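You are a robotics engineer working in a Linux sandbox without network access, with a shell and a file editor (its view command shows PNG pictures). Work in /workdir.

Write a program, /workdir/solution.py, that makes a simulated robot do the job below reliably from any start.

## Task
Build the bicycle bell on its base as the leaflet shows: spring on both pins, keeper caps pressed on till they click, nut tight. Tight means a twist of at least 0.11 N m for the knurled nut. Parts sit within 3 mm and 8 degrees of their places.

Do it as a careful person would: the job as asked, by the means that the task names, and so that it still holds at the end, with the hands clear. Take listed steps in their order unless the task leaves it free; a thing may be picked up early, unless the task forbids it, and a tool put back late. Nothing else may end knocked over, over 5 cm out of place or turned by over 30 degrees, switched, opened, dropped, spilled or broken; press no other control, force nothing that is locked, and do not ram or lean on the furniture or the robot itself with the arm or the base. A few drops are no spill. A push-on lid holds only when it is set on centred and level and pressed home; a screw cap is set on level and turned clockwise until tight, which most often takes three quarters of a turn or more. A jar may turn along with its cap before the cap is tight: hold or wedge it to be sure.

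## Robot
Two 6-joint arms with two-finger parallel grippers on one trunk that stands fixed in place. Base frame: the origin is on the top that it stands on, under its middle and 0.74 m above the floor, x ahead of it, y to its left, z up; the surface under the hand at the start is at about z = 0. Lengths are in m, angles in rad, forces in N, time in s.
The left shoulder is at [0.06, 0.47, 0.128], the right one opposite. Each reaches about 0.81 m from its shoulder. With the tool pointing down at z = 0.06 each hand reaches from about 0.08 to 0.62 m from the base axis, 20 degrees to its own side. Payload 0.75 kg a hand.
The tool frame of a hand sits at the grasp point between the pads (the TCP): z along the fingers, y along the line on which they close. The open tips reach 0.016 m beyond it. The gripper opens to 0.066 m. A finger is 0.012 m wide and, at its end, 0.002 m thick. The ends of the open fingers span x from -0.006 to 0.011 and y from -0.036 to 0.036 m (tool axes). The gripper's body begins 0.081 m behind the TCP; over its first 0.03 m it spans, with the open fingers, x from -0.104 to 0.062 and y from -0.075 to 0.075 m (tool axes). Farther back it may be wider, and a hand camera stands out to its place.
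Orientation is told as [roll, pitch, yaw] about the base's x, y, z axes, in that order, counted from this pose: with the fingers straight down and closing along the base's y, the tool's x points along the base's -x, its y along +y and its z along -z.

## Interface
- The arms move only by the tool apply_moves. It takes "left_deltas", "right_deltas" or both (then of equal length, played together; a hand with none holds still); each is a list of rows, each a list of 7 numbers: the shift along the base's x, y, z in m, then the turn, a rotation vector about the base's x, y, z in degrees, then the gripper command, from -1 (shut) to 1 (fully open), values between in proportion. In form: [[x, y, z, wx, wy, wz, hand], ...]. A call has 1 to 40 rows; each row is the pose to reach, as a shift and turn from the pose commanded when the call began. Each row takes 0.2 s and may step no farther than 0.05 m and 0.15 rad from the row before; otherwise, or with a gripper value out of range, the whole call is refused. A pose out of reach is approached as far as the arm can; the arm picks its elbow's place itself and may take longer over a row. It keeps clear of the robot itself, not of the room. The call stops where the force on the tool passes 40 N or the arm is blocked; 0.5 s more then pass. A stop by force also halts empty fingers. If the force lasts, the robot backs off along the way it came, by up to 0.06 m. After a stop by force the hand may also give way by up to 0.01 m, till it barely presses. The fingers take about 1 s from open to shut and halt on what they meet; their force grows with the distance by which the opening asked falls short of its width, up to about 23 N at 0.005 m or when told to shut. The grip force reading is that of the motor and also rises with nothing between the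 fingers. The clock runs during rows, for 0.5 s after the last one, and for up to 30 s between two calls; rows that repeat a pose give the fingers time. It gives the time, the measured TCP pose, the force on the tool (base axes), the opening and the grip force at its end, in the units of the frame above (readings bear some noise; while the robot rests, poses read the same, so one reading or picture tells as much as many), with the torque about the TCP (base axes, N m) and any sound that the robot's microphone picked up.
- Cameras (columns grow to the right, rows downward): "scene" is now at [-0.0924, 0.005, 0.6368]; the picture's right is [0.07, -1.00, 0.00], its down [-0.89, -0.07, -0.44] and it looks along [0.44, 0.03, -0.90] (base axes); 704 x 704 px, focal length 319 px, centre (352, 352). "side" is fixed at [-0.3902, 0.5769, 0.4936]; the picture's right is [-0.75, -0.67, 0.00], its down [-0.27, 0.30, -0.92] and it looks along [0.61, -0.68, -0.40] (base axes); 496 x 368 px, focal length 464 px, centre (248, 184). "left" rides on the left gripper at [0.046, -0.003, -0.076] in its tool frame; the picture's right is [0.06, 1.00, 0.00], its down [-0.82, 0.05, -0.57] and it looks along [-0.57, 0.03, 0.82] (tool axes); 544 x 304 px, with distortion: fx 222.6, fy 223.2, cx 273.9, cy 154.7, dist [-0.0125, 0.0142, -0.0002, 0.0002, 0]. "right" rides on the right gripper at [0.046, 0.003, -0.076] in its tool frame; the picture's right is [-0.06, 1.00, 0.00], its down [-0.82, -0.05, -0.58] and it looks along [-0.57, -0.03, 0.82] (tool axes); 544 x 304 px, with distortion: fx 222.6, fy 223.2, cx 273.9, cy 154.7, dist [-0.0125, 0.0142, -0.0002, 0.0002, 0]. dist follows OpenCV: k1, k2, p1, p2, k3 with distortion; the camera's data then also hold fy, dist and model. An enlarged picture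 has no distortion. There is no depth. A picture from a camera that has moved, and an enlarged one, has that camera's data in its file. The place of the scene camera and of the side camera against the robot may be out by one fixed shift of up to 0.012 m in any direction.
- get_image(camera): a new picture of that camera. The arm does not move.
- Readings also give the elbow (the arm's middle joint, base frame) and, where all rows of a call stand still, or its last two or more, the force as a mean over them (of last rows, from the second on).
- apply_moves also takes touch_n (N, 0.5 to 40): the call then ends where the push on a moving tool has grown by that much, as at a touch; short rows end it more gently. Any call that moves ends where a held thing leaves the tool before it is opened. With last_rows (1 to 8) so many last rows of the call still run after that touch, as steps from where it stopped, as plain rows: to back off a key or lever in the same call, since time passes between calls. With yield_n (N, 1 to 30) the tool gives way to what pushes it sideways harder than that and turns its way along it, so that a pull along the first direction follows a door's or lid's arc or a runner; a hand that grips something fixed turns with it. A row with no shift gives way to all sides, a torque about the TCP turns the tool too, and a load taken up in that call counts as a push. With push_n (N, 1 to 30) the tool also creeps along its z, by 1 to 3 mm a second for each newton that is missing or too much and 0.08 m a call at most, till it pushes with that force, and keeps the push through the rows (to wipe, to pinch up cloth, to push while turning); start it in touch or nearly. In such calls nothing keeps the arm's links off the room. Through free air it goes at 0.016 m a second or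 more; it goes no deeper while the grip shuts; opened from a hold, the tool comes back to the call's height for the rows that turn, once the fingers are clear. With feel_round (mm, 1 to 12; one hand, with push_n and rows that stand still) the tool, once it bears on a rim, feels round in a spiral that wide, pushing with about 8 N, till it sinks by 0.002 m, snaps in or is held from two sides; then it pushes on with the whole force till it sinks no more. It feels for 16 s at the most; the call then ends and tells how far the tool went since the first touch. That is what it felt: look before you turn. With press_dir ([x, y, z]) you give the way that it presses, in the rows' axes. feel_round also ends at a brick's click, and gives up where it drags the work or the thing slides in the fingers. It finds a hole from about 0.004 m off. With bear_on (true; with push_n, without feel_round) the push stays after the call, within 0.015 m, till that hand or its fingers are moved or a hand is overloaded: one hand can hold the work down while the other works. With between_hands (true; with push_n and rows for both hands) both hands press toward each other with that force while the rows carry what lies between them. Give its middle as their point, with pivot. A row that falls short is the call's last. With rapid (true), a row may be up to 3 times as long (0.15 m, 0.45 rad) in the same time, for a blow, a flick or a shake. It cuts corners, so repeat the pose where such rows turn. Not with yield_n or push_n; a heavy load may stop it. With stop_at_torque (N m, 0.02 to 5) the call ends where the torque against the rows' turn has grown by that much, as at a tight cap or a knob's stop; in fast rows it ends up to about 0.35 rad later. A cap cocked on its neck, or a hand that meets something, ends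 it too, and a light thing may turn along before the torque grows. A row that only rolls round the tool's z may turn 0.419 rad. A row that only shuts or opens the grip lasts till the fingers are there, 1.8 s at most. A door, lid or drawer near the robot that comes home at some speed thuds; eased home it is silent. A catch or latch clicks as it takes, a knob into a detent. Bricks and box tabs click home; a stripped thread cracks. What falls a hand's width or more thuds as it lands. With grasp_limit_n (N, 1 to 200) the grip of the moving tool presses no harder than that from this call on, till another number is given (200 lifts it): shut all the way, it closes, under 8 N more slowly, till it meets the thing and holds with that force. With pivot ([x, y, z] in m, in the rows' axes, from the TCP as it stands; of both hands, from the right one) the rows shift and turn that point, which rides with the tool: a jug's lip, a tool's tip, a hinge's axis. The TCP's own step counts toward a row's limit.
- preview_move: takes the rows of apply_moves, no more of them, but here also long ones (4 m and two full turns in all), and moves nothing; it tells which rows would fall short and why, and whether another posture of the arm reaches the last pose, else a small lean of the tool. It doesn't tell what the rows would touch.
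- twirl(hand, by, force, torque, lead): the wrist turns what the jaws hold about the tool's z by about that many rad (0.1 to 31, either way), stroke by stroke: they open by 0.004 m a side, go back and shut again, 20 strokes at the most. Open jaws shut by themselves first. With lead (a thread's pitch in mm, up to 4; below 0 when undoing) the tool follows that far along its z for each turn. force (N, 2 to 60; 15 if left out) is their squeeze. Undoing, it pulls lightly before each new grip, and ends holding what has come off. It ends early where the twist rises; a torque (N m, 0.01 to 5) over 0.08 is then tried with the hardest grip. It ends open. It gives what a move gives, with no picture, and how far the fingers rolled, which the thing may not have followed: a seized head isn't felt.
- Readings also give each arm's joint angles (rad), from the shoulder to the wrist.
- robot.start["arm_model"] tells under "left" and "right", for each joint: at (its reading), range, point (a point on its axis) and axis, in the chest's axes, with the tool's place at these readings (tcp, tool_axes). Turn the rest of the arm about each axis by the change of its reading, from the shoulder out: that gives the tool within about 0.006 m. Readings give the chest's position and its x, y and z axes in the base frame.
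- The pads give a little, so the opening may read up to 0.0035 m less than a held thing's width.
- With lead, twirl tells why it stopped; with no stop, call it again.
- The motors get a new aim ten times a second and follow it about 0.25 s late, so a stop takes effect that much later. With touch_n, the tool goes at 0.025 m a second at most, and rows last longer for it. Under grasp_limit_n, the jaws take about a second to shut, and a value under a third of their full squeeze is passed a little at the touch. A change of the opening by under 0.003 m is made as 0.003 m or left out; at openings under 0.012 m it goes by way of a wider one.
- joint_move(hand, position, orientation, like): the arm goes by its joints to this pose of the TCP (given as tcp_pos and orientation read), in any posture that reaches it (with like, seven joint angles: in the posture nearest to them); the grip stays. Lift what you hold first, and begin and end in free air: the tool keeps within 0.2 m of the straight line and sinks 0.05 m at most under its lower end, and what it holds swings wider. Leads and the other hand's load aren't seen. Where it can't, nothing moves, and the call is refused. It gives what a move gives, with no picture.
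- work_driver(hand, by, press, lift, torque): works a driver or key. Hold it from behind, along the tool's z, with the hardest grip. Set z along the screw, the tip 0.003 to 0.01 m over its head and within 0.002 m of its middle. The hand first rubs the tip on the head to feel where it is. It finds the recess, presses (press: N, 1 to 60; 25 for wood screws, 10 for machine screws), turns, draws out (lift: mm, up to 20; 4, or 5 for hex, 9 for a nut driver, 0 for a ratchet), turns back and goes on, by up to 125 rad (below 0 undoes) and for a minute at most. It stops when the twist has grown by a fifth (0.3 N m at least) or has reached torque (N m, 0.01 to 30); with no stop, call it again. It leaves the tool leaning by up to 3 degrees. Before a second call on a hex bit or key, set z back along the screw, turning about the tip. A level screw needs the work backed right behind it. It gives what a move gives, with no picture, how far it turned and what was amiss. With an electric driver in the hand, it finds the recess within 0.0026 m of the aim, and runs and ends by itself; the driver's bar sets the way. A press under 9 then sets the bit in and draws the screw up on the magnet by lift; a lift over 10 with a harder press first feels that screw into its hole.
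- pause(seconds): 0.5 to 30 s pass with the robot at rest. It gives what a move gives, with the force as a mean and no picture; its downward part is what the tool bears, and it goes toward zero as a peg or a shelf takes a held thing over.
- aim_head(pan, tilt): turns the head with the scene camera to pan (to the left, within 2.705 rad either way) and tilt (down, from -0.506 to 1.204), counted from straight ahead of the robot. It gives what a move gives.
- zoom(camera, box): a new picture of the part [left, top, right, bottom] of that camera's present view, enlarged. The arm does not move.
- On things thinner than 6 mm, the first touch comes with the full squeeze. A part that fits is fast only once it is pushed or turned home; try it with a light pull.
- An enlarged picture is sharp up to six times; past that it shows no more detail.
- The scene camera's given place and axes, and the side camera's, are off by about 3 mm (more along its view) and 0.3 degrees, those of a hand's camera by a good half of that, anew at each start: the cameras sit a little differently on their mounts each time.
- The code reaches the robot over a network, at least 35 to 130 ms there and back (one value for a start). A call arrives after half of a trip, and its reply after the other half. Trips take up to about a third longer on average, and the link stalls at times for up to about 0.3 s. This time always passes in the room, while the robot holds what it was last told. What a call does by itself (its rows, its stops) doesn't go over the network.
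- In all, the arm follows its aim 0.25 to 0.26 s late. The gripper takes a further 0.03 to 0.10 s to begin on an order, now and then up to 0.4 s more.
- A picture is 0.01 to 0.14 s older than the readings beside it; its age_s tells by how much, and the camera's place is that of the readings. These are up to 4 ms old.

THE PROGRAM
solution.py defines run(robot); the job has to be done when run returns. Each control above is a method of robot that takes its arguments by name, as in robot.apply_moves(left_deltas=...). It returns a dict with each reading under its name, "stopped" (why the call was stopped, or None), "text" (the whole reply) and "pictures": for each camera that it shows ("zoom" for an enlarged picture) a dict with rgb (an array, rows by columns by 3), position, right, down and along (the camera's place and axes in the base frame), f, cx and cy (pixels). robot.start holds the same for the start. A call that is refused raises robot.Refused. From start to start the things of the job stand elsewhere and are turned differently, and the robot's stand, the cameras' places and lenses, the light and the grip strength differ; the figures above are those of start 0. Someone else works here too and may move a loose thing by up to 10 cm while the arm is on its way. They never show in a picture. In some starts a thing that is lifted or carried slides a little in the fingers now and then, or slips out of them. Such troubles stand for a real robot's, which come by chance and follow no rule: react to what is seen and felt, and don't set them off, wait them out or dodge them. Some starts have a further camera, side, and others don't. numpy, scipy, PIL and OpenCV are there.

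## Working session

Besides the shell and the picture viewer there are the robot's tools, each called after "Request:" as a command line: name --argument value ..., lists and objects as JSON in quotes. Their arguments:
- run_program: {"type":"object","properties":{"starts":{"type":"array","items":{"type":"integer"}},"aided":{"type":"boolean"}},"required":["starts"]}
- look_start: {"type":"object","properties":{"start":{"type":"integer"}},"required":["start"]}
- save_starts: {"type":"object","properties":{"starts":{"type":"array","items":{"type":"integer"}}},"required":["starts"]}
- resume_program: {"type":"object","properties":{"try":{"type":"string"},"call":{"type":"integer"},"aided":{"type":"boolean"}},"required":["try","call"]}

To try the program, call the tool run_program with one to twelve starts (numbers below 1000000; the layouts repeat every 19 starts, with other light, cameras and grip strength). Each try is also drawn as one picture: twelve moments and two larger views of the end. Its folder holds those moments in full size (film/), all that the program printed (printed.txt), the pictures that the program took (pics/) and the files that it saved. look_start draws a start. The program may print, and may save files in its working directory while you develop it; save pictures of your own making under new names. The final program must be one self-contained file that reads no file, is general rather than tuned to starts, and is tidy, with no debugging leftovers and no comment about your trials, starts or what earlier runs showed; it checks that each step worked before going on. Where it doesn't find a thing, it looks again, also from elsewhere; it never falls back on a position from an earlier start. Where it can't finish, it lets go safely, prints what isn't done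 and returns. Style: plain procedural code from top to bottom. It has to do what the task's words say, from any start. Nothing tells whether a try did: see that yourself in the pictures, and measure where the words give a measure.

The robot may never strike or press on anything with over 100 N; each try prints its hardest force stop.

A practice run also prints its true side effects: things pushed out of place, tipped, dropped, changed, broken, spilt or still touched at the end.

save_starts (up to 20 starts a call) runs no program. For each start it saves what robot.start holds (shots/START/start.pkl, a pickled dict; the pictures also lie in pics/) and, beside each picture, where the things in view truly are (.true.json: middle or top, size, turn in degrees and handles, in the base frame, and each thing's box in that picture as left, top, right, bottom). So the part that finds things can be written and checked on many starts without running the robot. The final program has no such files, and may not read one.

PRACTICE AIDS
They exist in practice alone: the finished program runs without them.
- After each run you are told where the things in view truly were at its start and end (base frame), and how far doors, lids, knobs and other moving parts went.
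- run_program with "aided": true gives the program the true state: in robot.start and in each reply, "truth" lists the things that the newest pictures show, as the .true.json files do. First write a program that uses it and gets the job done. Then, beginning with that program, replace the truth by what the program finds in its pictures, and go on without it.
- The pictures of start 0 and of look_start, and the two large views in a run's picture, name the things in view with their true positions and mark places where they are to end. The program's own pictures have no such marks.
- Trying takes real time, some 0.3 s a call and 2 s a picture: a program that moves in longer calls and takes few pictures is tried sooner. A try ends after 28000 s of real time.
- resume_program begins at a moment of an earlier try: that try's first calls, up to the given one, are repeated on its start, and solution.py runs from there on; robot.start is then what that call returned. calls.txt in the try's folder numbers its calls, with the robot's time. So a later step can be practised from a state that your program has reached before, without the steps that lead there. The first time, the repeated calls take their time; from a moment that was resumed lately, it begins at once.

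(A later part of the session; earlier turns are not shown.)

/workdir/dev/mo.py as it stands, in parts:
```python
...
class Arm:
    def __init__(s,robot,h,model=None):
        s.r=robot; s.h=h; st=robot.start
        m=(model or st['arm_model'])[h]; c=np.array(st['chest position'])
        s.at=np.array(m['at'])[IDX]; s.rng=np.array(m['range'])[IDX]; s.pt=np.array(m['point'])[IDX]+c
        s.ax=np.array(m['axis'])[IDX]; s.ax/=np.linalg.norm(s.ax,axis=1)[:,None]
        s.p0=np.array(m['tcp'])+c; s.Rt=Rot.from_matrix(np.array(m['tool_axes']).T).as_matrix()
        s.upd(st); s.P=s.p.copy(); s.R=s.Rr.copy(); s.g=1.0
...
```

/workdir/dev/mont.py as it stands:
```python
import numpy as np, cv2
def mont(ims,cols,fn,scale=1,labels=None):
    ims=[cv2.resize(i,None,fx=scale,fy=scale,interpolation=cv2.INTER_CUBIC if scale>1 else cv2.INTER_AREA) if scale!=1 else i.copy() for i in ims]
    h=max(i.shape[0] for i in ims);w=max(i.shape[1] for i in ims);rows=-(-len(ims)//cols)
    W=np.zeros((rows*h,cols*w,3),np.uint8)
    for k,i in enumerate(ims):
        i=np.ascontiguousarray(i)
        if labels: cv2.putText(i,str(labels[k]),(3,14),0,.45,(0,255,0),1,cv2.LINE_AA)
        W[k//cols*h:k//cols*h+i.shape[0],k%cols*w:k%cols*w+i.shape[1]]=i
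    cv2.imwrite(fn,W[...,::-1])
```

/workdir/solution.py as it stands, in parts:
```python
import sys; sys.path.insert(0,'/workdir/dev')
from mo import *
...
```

View /workdir/pics/a.png

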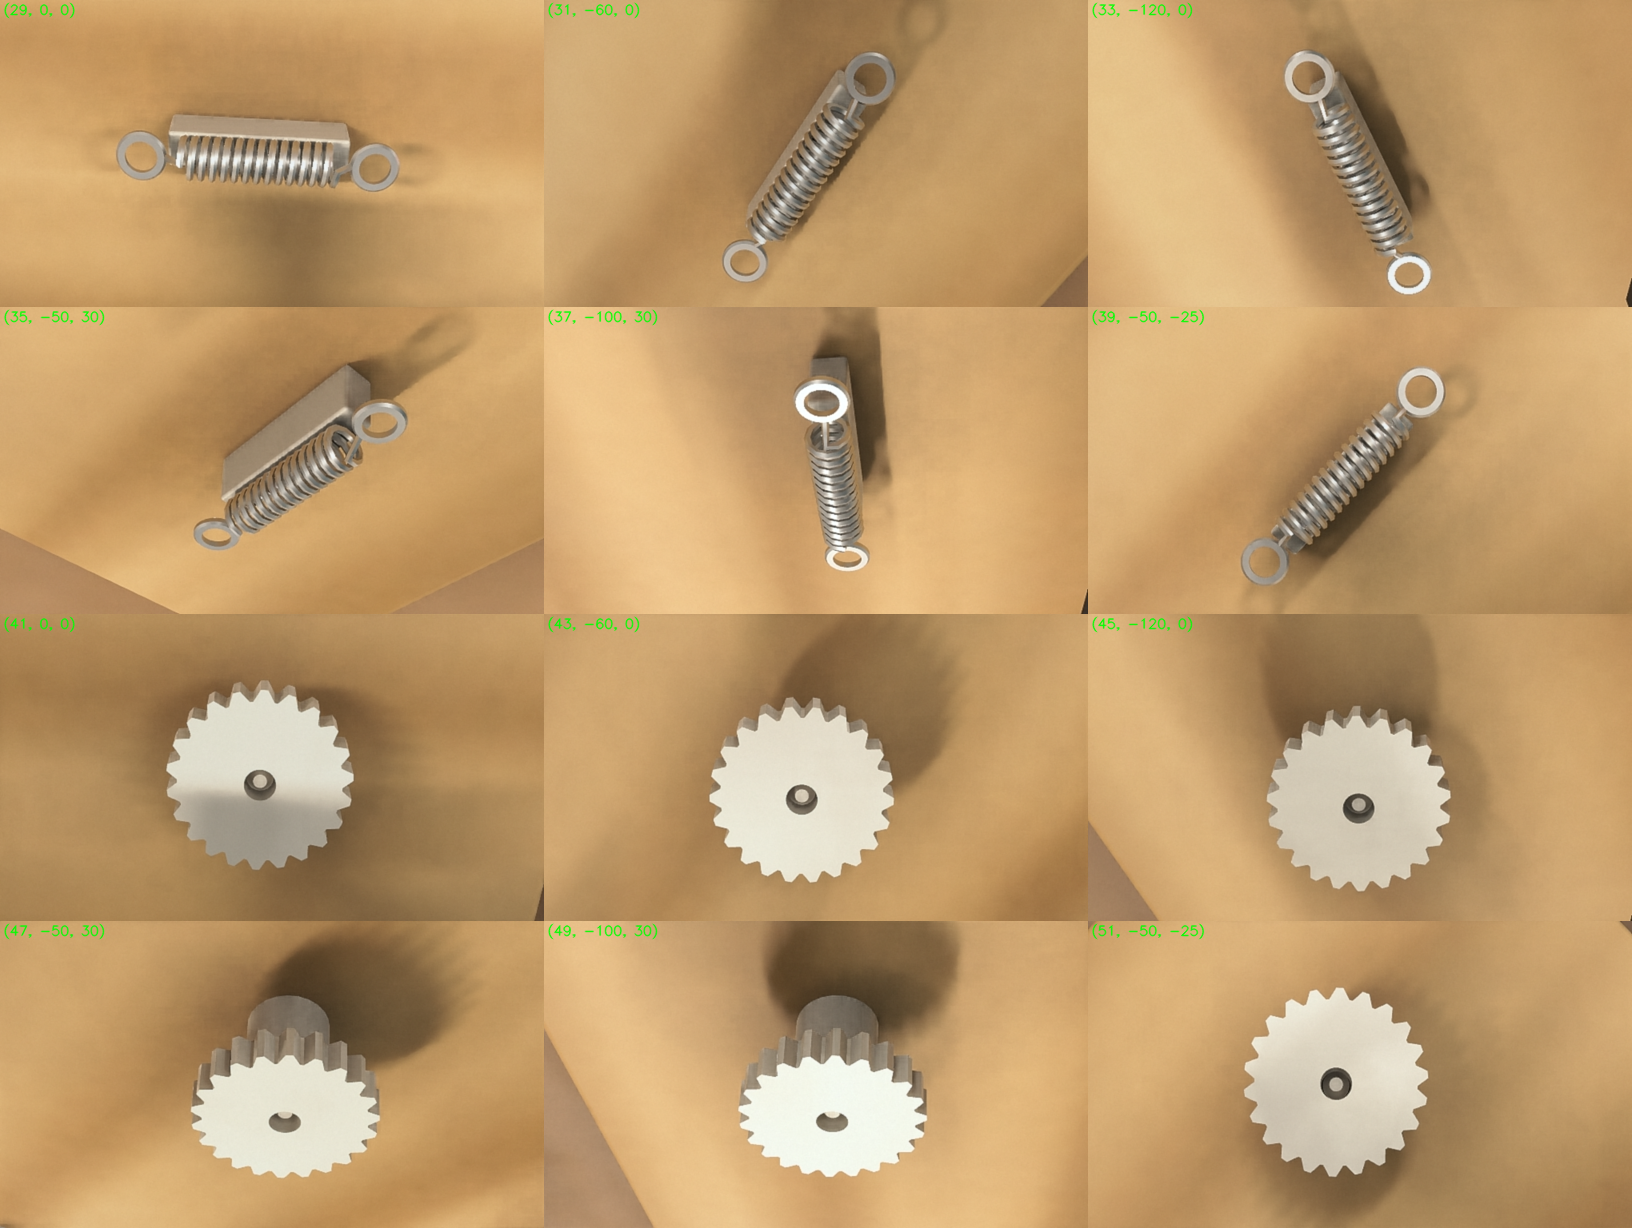

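View /workdir/pics/b.png

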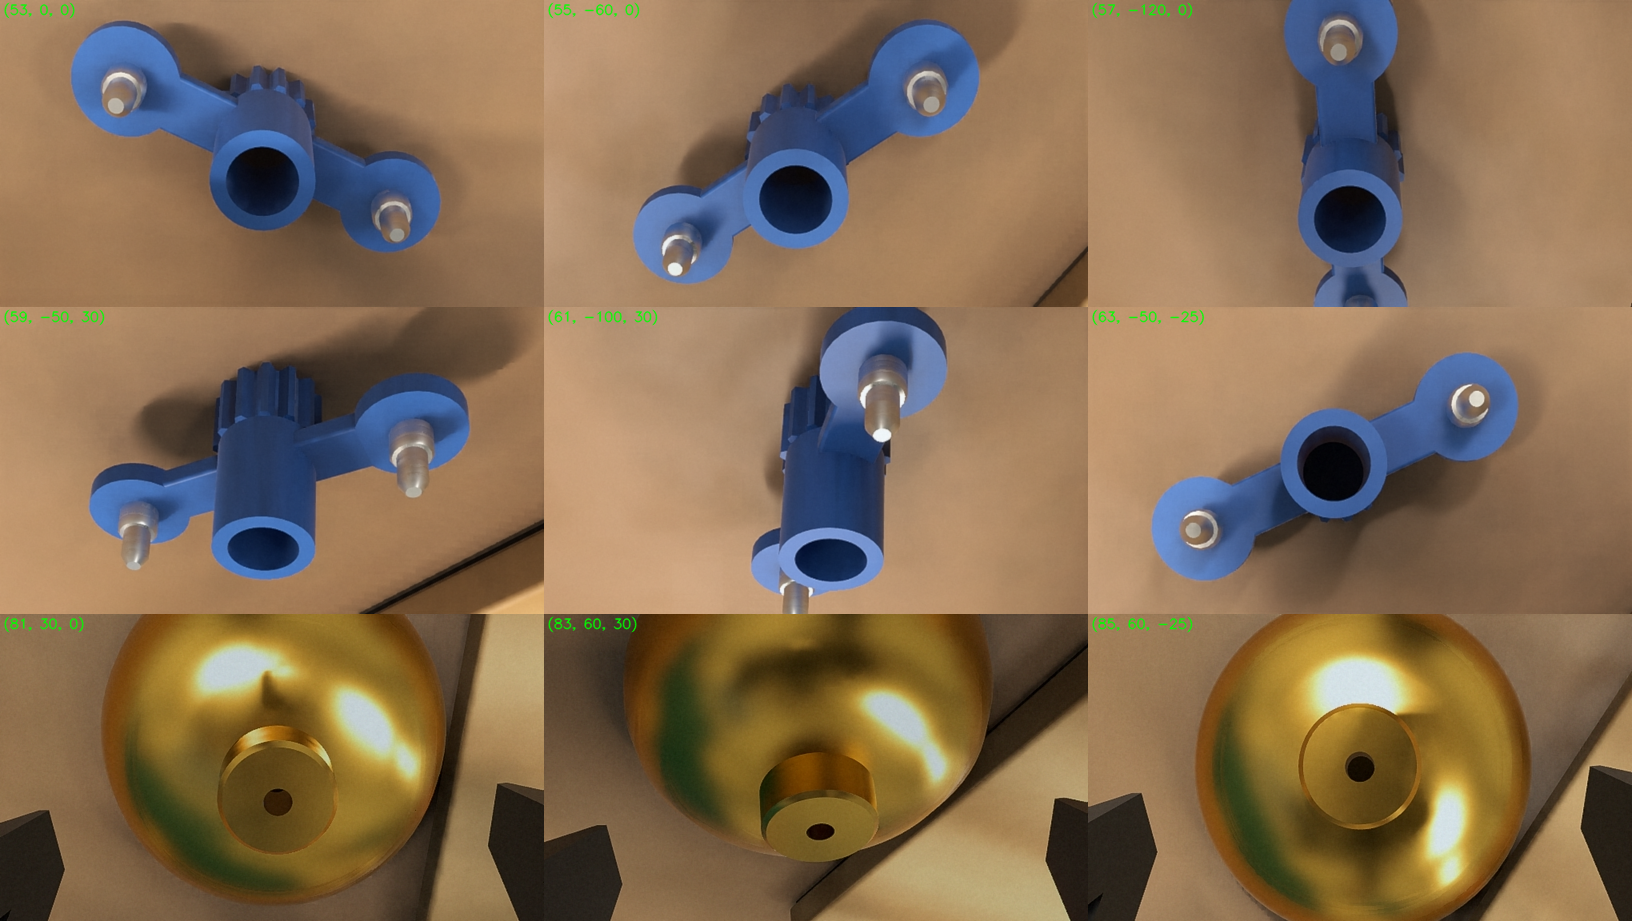

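View /workdir/pics/c.png

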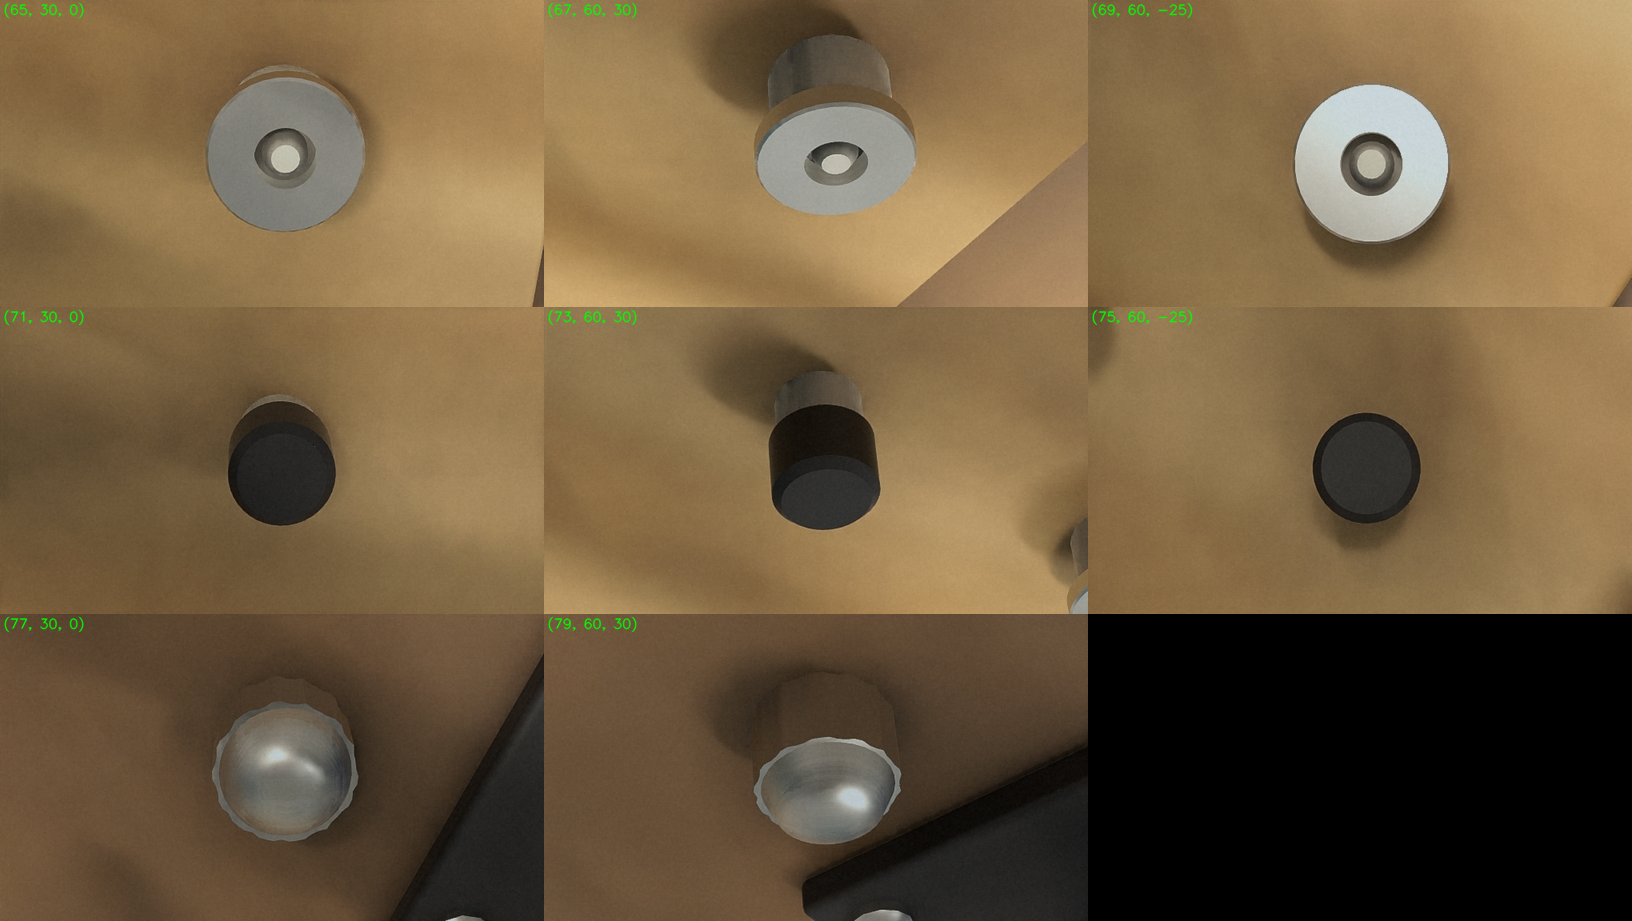

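```bash
cd /workdir; mkdir -p src; cat > src/10_geom.py <<'EOF'
# ---------------------------------------------------------------- poses

def turn(vector):
    """Rotation matrix of a rotation vector."""
    return cv2.Rodrigues(np.asarray(vector, float))[0]


def turn_of(matrix):
    """Rotation vector of a rotation matrix."""
    return Rotation.from_matrix(matrix[:3, :3]).as_rotvec()


def pose(position=(0, 0, 0), rotation=None):
    result = np.eye(4)
    result[:3, 3] = position
    if rotation is not None:
        result[:3, :3] = rotation
    return result


def spun(x=0.0, y=0.0, z=0.0):
    """Pose that only turns, by a rotation vector in degrees."""
    return pose(rotation=turn(np.radians([x, y, z])))


def inverse(frame):
    return pose(-frame[:3, :3].T @ frame[:3, 3], frame[:3, :3].T)


def carry(frame, points):
    return np.asarray(points) @ frame[:3, :3].T + frame[:3, 3]


def shifted(frame, shift):
    return pose(frame[:3, 3] + shift, frame[:3, :3])


def nudged(frame, step):
    """The frame shifted and turned about its own origin, in the outer axes."""
    return pose(frame[:3, 3] + step[:3], turn(step[3:]) @ frame[:3, :3])


def gap(start, end):
    """The step with which nudged() takes start to end."""
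    return np.r_[end[:3, 3] - start[:3, 3], turn_of(end[:3, :3] @ start[:3, :3].T)]


def norm(vector):
    return float(np.linalg.norm(vector))


def unit(vectors):
    return vectors / (np.linalg.norm(vectors, axis=-1, keepdims=True) + 1e-12)


def lean_of(frame):
    """Angle in degrees between the frame's z and straight up."""
    return math.degrees(math.acos(np.clip(frame[2, 2], -1, 1)))


def yaw_of(frame):
    return math.degrees(math.atan2(frame[1, 0] - frame[0, 1], frame[0, 0] + frame[1, 1]))


def wrapped(angle, period=360.0):
    return (angle + period / 2) % period - period / 2


# ---------------------------------------------------------------- shapes
# A shape holds points on its sharp edges (with tangents), cones and smooth hulls whose
# outlines depend on the view, and convex solids for hiding and collision. Sizes are given in mm.

def new_shape(step=0.6):
    return dict(step=step, points=[], tangents=[], probes=[], cones=[], hulls=[], solids=[])


def add_edge(shape, points, tangents, probes):
    shape["points"].append(points * MM)
    shape["tangents"].append(unit(tangents))
    shape["probes"].append(probes * MM)


def add_solid(shape, corners):
    corners = np.asarray(corners, float) * MM
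    planes = np.unique(ConvexHull(corners).equations.round(7), axis=0)
    middle = corners.mean(0)
    shape["solids"].append(dict(planes=planes, corners=corners, middle=middle,
                                radius=np.linalg.norm(corners - middle, axis=1).max()))


def round_points(x, y, radius, z, count, start=0.0, end=360.0):
    angles = np.radians(start + (end - start) * (np.arange(count) + 0.5) / count)
    return np.c_[x + radius * np.cos(angles), y + radius * np.sin(angles), np.full(count, z)]


def add_circle(shape, x, y, radius, z, side=0, start=0.0, end=360.0):
    """A round edge; side is +1 for an upper edge, -1 for a lower one and 0 for a bore's mouth."""
    count = max(12, int(math.radians(end - start) * round(radius) / shape["step"]))
    points = round_points(x, y, radius, z, count, start, end)
    outward = unit(points - [x, y, z])
    probes = points + 0.2 * (outward - [0, 0, side]) if side else points + [0, 0, 1e3]
    add_edge(shape, points, np.cross([0, 0, 1], outward), probes)


def add_line(shape, start, end, probe=(0, 0, 1e3)):
    start, end = np.asarray(start, float), np.asarray(end, float)
    count = max(1, int(round(norm(end - start)) / shape["step"]))
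    points = start + (end - start) * ((np.arange(count) + 0.5) / count)[:, None]
    add_edge(shape, points, np.tile(end - start, (count, 1)), points + probe)


def add_lathe(shape, x, y, profile):
    """A turned body; the profile lists (radius, height) from the bottom up."""
    for index, (radius, z) in enumerate(profile):
        rises = index + 1 < len(profile) and profile[index + 1][1] > z
        add_circle(shape, x, y, radius, z, -1 if rises else 1)
        if rises:
            upper, top = profile[index + 1]
            shape["cones"].append(np.array([x, y, radius, z, upper, top]) * MM)
            add_solid(shape, np.r_[round_points(x, y, radius, z, 16), round_points(x, y, upper, top, 16)])


def add_prism(shape, outline, bottom, top, solid=True, posts=True):
    """An upright prism over a counter-clockwise outline."""
    outline = np.asarray(outline, float)
    for here, there in zip(outline, np.roll(outline, -1, 0)):
        outward = 0.2 * unit(np.array([there[1] - here[1], here[0] - there[0]]))
        add_line(shape, [*here, top], [*there, top], [*outward, -0.2])
        add_line(shape, [*here, bottom], [*there, bottom], [*outward, 0.2])
        if posts:
            add_line(shape, [*here, bottom], [*here, top], [*outward, 0])
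    if solid:
        add_solid(shape, [[*corner, z] for corner in outline for z in (bottom, top)])


def add_smooth(shape, profile):
    """A smooth convex turned body, of which only the outline shows."""
    shape["hulls"].append(np.concatenate([round_points(0, 0, r, z, 120) for r, z in profile]) * MM)
    add_solid(shape, np.concatenate([round_points(0, 0, r - 0.2, z, 16) for r, z in profile[::2]]))


def bar(angle, near, far, half, half_far=None):
    """Outline of a bar that points away from the origin at an angle in degrees."""
    half_far = half if half_far is None else half_far
    corners = np.array([[near, -half], [far, -half_far], [far, half_far], [near, half]])
    return corners @ spun(z=angle)[:2, :2].T


def teeth(count, root, tip, phase, foot=0.33, crest=0.12):
    offsets = np.array([-foot, -crest, crest, foot])
    angles = ((np.arange(count)[:, None] + offsets) * 2 * np.pi / count).ravel() + math.radians(phase)
    return np.tile([root, tip, tip, root], count)[:, None] * np.c_[np.cos(angles), np.sin(angles)]


def depth_in(solid, points):
    """How deep each point lies in the solid; negative outside."""
    return -(points @ solid["planes"][:, :3].T + solid["planes"][:, 3]).max(1)


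def finish(shape):
    """Joins the edge lists and drops the edges that a neighbouring solid makes flush."""
    points, tangents, probes = (np.concatenate(shape[key]) for key in ("points", "tangents", "probes"))
    keep = np.ones(len(points), bool)
    for solid in shape["solids"]:
        keep &= depth_in(solid, probes) < 0
    shape.update(points=points[keep], tangents=tangents[keep], probes=None)
    return shape


def hidden(shape, frame, eye, points, slack=0.0):
    """Which of the points the shape at this frame hides from the eye."""
    local = inverse(frame)
    eye, points = carry(local, eye), carry(local, points)
    rays = unit(eye - points)
    points = points + 0.3 * MM * rays
    result = np.zeros(len(points), bool)
    for solid in shape["solids"]:
        apart = np.linalg.norm(np.cross(solid["middle"] - points, rays), axis=1)
        near = np.flatnonzero((apart < solid["radius"] + slack) & ~result)
        if len(near):
            normals = solid["planes"][:, :3].T
            outside = points[near] @ normals + solid["planes"][:, 3] + 0.04 * MM - slack
            rates = rays[near] @ normals
            reach = -outside / np.where(np.abs(rates) < 1e-9, 1e-9, rates)
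            enters = np.where(rates < -1e-9, reach, 0).max(1).clip(0)
            leaves = np.where(rates >= -1e-9, reach, np.inf).min(1)
            result[near] = enters < leaves
    return result


def outlines(shape, eye):
    """Points and tangents of all edges and outlines for an eye in the shape's own frame."""
    points, tangents = [shape["points"]], [shape["tangents"]]
    for x, y, r0, z0, r1, z1 in shape["cones"]:
        away = math.hypot(eye[0] - x, eye[1] - y)
        cosine = (r0 + (r1 - r0) * (eye[2] - z0) / (z1 - z0)) / max(away, 1e-9)
        if abs(cosine) < 0.98:
            count = max(1, int(round((z1 - z0) / MM) / shape["step"]))
            for sign in (-1, 1):
                angle = math.atan2(eye[1] - y, eye[0] - x) + sign * math.acos(cosine)
                c, s = math.cos(angle), math.sin(angle)
                low, high = np.array([x + r0 * c, y + r0 * s, z0]), np.array([x + r1 * c, y + r1 * s, z1])
                points.append(low + (high - low) * ((np.arange(count) + 0.5) / count)[:, None])
                tangents.append(np.tile(unit(high - low), (count, 1)))
    for cloud in shape["hulls"]:
        along = unit(cloud.mean(0) - eye)
        first = unit(np.cross(along, [0.31, 0.95, 0.02]))
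        angles = np.linspace(0, 2 * np.pi, 120, endpoint=False)[:, None]
        ways = np.cos(angles) * first + np.sin(angles) * np.cross(along, first)
        flat = (cloud - eye) / ((cloud - eye) @ along)[:, None]
        points.append(cloud[(flat @ ways.T).argmax(0)])
        tangents.append(np.cross(along, ways))
    return np.concatenate(points), np.concatenate(tangents)

EOF
cat > src/30_fit.py <<'EOF'
# ---------------------------------------------------------------- fitting shapes to pictures

def prepared(picture):
    """Adds the camera's pose and the colour gradients to a picture."""
    axes = np.array([picture["right"], picture["down"], picture["along"]]).T
    view = dict(picture, frame=pose(picture["position"], Rotation.from_matrix(axes).as_matrix()))
    smooth = cv2.GaussianBlur(picture["rgb"].astype(np.float32), (0, 0), 0.9)
    gain = 1.0 / (cv2.blur(smooth.mean(2), (9, 9)) + 60.0)[..., None]
    view["smooth"] = smooth
    view["gx"] = cv2.Sobel(smooth, cv2.CV_32F, 1, 0, scale=0.125) * gain
    view["gy"] = cv2.Sobel(smooth, cv2.CV_32F, 0, 1, scale=0.125) * gain
    view["grain"] = max(0.003, float(np.median(np.sqrt((view["gx"][::3, ::3] ** 2).sum(2)))))
    return view


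def project(view, points):
    local = carry(inverse(view["frame"]), points)
    return local[..., :2] / local[..., 2:].clip(1e-3) * view["f"] + [view["cx"], view["cy"]] - 0.5


def sight(view, pixels):
    """Directions of the lines of sight through pixels."""
    flat = (np.asarray(pixels, float) + 0.5 - [view["cx"], view["cy"]]) / view["f"]
    return unit(np.concatenate([flat, np.ones_like(flat[..., :1])], -1) @ view["frame"][:3, :3].T)


def at_height(view, pixels, height):
    rays, eye = sight(view, pixels), view["frame"][:3, 3]
    return eye + rays * (height - eye[2]) / rays[..., 2:]


def seen_edges(shape, frame, view, covers=(), border=2):
    """The shape's edge points that show in a view: their numbers, places, pixels and normals."""
    eye = view["frame"][:3, 3]
    points, tangents = outlines(shape, carry(inverse(frame), eye))
    points, tangents = carry(frame, points), tangents @ frame[:3, :3].T
    pixels = project(view, points)
    ways = project(view, points + 0.1 * MM * tangents) - pixels
    height, width = view["rgb"].shape[:2]
    lengths = np.linalg.norm(ways, axis=1) * np.linalg.norm(points - eye, axis=1) / (0.1 * MM * view["f"])
    keep = np.flatnonzero((pixels > border).all(1) & (pixels < [width - 1 - border, height - 1 - border]).all(1)
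                          & (lengths > 0.3))
    keep = keep[~hidden(shape, frame, eye, points[keep])]
    for cover, place, slack in covers:
        keep = keep[~hidden(cover, place, eye, points[keep], slack)]
    return keep, points[keep], pixels[keep], unit(ways[keep]) @ [[0, 1], [-1, 0]]


def edge_peaks(view, pixels, normals, reach):
    """Offsets and strengths (0 to 1) of the picture's edges along each normal."""
    steps = np.arange(-reach - 1, reach + 2, dtype=np.float32)
    ways = normals @ [[0, -1], [1, 0]]
    spots = (pixels[:, None] + steps[None, :, None] * normals[:, None]).astype(np.float32)
    gx = gy = 0
    for slide in (-1.5, 0.0, 1.5):
        grid = spots + (slide * ways[:, None]).astype(np.float32)
        gx = gx + cv2.remap(view["gx"], grid, None, cv2.INTER_LINEAR) / 3
        gy = gy + cv2.remap(view["gy"], grid, None, cv2.INTER_LINEAR) / 3
    across = np.linalg.norm(gx * normals[:, None, :1] + gy * normals[:, None, 1:], axis=2)
    along = np.linalg.norm(gx * ways[:, None, :1] + gy * ways[:, None, 1:], axis=2)
    before, here, after = across[:, :-2], across[:, 1:-1], across[:, 2:]
    offsets = steps[1:-1] + 0.5 * (before - after) / np.minimum(before - 2 * here + after, -1e-9)
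    excess = (here - 2.0 * along[:, 1:-1] - view["grain"]).clip(0)
    peaks = (here > before) & (here >= after)
    return np.where(peaks, offsets, 0), peaks * excess / (excess + 0.012)


def edge_slopes(view, origin, points, normals):
    """How each edge moves along its normal, in pixels, when the shape is nudged."""
    local = carry(inverse(view["frame"]), points)
    slopes = np.c_[normals, -(normals * local[:, :2]).sum(1) / local[:, 2]] * view["f"] / local[:, 2:]
    slopes = slopes @ view["frame"][:3, :3].T
    return np.c_[slopes, np.cross(points - origin, slopes)]


def spread(across, up, tilt, yaw):
    """Covariance of a pose from spreads in mm and degrees."""
    return np.diag(np.r_[np.array([across, across, up]) * MM, np.radians([tilt, tilt, yaw])] ** 2)


def refine(shape, frame, views, prior, covariance, covers=(), widths=(4.0, 2.0, 1.0, 0.7)):
    """Pulls the shape's edges onto the pictures' edges. Gives the frame, the match and its covariance."""
    stiffness = np.linalg.inv(covariance)
    match, hessian = 0.0, stiffness
    for width in widths:
        found = []
        for view in views:
            _, points, pixels, normals = seen_edges(shape, frame, view, covers)
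            if len(points):
                found.append((edge_slopes(view, frame[:3, 3], points, normals),
                              *edge_peaks(view, pixels, normals, int(2.5 * width + 1.5))))
        if sum(len(item[0]) for item in found) < 12:
            return frame, 0.0, covariance
        slopes, offsets, strengths = (np.concatenate(items) for items in zip(*found))
        step, off_prior = np.zeros(6), gap(prior, frame)
        for _ in range(5):
            misses = offsets - (slopes @ step)[:, None]
            pulls = strengths * np.exp(-0.5 * (misses / width) ** 2)
            totals = pulls.sum(1)
            aims = (pulls * offsets).sum(1) / (totals + 1e-9)
            weights = totals / (totals + 0.3) * min(0.5, 100 / len(slopes)) / width ** 2
            hessian = slopes.T @ (weights[:, None] * slopes) + stiffness
            step = np.linalg.solve(hessian, slopes.T @ (weights * aims) - stiffness @ off_prior)
        match = float(pulls.max(1).mean())
        frame = nudged(frame, step)
    return frame, match, np.linalg.inv(hessian)


def edge_maps(view):
    """For each of twelve directions, how strong an edge lies near each pixel."""
    if "maps" not in view:
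        gx, gy = view["gx"], view["gy"]
        xx, xy, yy = (gx * gx).sum(2), (gx * gy).sum(2), (gy * gy).sum(2)
        view["maps"] = []
        for angle in np.arange(12) * np.pi / 12:
            c, s = math.cos(angle), math.sin(angle)
            across = (c * c * xx + 2 * c * s * xy + s * s * yy).clip(0)
            excess = (np.sqrt(across) - 1.5 * np.sqrt((xx + yy - across).clip(0)) - 1.5 * view["grain"]).clip(0)
            near = cv2.GaussianBlur(cv2.dilate(excess / (excess + 0.015), np.ones((3, 3), np.uint8)), (0, 0), 1.0)
            view["maps"].append(near - 0.6 * cv2.blur(near, (21, 21)))
    return view["maps"]


def slide(shape, frame, view, reach, covers=(), count=1):
    """Slides the shape's edges over the picture, up to reach pixels. Gives the best scores and pixel shifts."""
    _, _, pixels, normals = seen_edges(shape, frame, view, covers, border=-reach // 2)
    if len(pixels) < 12:
        return []
    chosen = np.linspace(0, len(pixels) - 1, min(len(pixels), 300)).astype(int)
    bins = np.round(np.arctan2(normals[chosen, 1], normals[chosen, 0]) * 12 / np.pi).astype(int) % 12
    maps, (height, width) = edge_maps(view), view["rgb"].shape[:2]
    scores = np.zeros((2 * reach + 1, 2 * reach + 1), np.float32)
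    for (u, v), index in zip(np.round(pixels[chosen]).astype(int) - reach, bins):
        left, top = max(u, 0), max(v, 0)
        right, bottom = min(u + 2 * reach + 1, width), min(v + 2 * reach + 1, height)
        if right > left and bottom > top:
            scores[top - v:bottom - v, left - u:right - u] += maps[index][top:bottom, left:right]
    best = []
    for _ in range(count):
        _, score, _, spot = cv2.minMaxLoc(scores)
        best.append((score / len(chosen), np.array(spot) - reach))
        cv2.circle(scores, spot, 6, -1e3, -1)
    return best


def moved_in_view(frame, view, shift, covariance):
    """The likeliest shift of the frame that moves its image by so many pixels."""
    origin = frame[:3, 3]
    start, eye = project(view, origin), view["frame"][:3, 3]
    ray = sight(view, start + shift)
    stiffness = np.linalg.inv(covariance[:3, :3])
    return shifted(frame, eye + ray * (ray @ stiffness @ (origin - eye)) / (ray @ stiffness @ ray) - origin)


def locate(shape, guesses, views, covariance, reach, covers=(), tries=3):
    """Best fit near any of the guessed frames, searched within reach (m) in the first view."""
    view, starts = views[0], []
    for guess in guesses:
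        pixels = int(np.clip(reach * view["f"] / norm(guess[:3, 3] - view["frame"][:3, 3]), 3, 200))
        for score, shift in slide(shape, guess, view, pixels, covers, 2):
            starts.append((score, moved_in_view(guess, view, shift, covariance)))
    starts.sort(key=lambda item: -item[0])
    fits = [refine(shape, start, views, start, covariance, covers)
            for score, start in starts[:tries] if score >= 0.6 * starts[0][0]]
    return max(fits, key=lambda item: item[1], default=(guesses[0], 0.0, covariance))

EOF
cat > src/00_head.py <<'EOF'
import math

import cv2
import numpy as np
from scipy.spatial import ConvexHull
from scipy.spatial.transform import Rotation

MM = 0.001

EOF
cat > dev/base.py <<'EOF'
import sys,glob,pickle,json,time
sys.path.insert(0,'/workdir/dev')
from mont import mont
for _f in sorted(glob.glob('/workdir/src/*.py')): exec(compile(open(_f).read(),_f,'exec'))
np.set_printoptions(precision=3,suppress=True,linewidth=170)
def overlay(view,items,covers=(),k=2,crop=None):
    im=cv2.resize(view['rgb'],None,fx=k,fy=k,interpolation=cv2.INTER_CUBIC)
    for j,(shape,frame) in enumerate(items):
        _,_,px,_=seen_edges(shape,frame,view,covers)
        for u,v in px: cv2.circle(im,(int(((u+.5)*k-.5)*16),int(((v+.5)*k-.5)*16)),12,[(0,255,0),(255,0,255),(0,255,255),(255,255,0)][j%4],-1,cv2.LINE_AA,4)
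    return im
def loadpic(f):
    c=json.load(open(f.replace('.png','.json'))); c={k:(np.array(v) if isinstance(v,list) else v) for k,v in c.items()}
    c['rgb']=cv2.imread(f)[...,::-1].copy(); return prepared(c)
EOF
cat > /tmp/t.py <<'EOF'
exec(open('/workdir/dev/base.py').read())
V=pickle.load(open('/workdir/runs/004_start15/views.pkl','rb'))
def tri(obs):
    A=np.zeros((3,3));b=np.zeros(3)
    for i,u,v in obs:
        w=prepared(V[i]['pic']); d=sight(w,[u,v]); P=np.eye(3)-np.outer(d,d); A+=P; b+=P@w['position']
    return np.linalg.solve(A,b)*1000
def rel(name,o,**k):
    O=tri(o); print(name,O)
    for n,ob in k.items():
        d=tri(ob)-O; print('   ',n,np.array([-d[1],d[0],d[2]]))
# origin first
rel('base tip',[(1,291,285),(3,325,246),(5,305,201),(7,263,187),(11,335,129),(15,282,269)],
  lever=[(1,399,167),(3,372,37),(7,154,84),(9,389,35),(11,309,31),(15,176,30),(13,409,121)],
  spring=[(1,195,62),(3,178,160),(5,248,223),(7,322,210),(11,202,236),(13,206,35)],
  collar=[(1,197,52),(3,181,149),(5,249,211),(7,322,199),(11,204,236),(9,194,113)],
  gear=[(3,389,197),(5,397,66),(9,401,163),(11,415,163)],
  shoulder=[(1,287,215),(3,315,190),(5,303,152),(7,268,139),(9,321,209),(11,323,142),(15,287,179)],
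  foot=[(1,282,152),(3,305,128),(5,298,96),(7,271,86),(9,321,88),(11,310,156),(15,293,45)],
  n1=[(1,460,152),(5,122,68),(7,93,68),(13,471,99)],n2=[(1,418,17),(7,143,196),(11,168,32),(15,124,103)])
rel('lever hub top',[(17,208,203),(19,275,237),(21,338,203),(23,290,218),(25,341,207),(27,253,238)],
  pin=[(17,157,96),(19,162,220),(21,266,283),(23,179,193),(25,245,239),(27,143,202)],
  sec1=[(17,85,288),(21,516,181),(23,352,283),(25,505,216)],sec2=[(21,484,251),(23,284,283),(25,456,250)],
  pad=[(17,385,55),(19,210,30),(21,122,165),(23,263,100),(25,138,160)])
rel('rotor top',[(53,262,181),(55,251,200),(57,262,219),(59,263,241),(61,287,252),(63,245,154)],
  a=[(53,116,106),(55,131,269),(59,135,258),(63,104,223)],b=[(53,397,235),(55,387,104),(57,251,52),(59,413,185),(61,338,128),(63,389,91)])
rel('spring',[(29,141,156),(31,201,263),(33,321,275),(35,216,228),(37,303,251),(39,176,255)],b=[(29,375,168),(31,326,79),(33,220,77),(35,380,116),(37,277,95),(39,333,85)])
EOF
python3 /tmp/t.py
```

```text
base tip [317.838  87.75  131.857]
    lever [-22.529  -2.201 -43.669]
    spring [ 16.772 -20.252 -43.498]
    collar [ 16.82  -19.658 -47.351]
    gear [  0.528  20.476 -43.514]
    shoulder [  0.104  -0.001 -20.107]
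    foot [  0.338   0.247 -52.474]
    n1 [-30.062 -12.844 -34.641]
    n2 [-21.379 -28.225 -48.16 ]
lever hub top [389.489 343.077  34.542]
    pin [  7.224 -15.131  -0.056]
    sec1 [15.256 25.609 -9.512]
    sec2 [16.786 17.522 -3.133]
    pad [-21.573 -23.626   7.643]
rotor top [197.013 296.068  27.709]
    a [19.002 -8.133 -2.551]
    b [-19.102   7.975  -3.316]
spring [388.84 236.72  28.54]
    b [-32.42   -0.117  -1.019]
```

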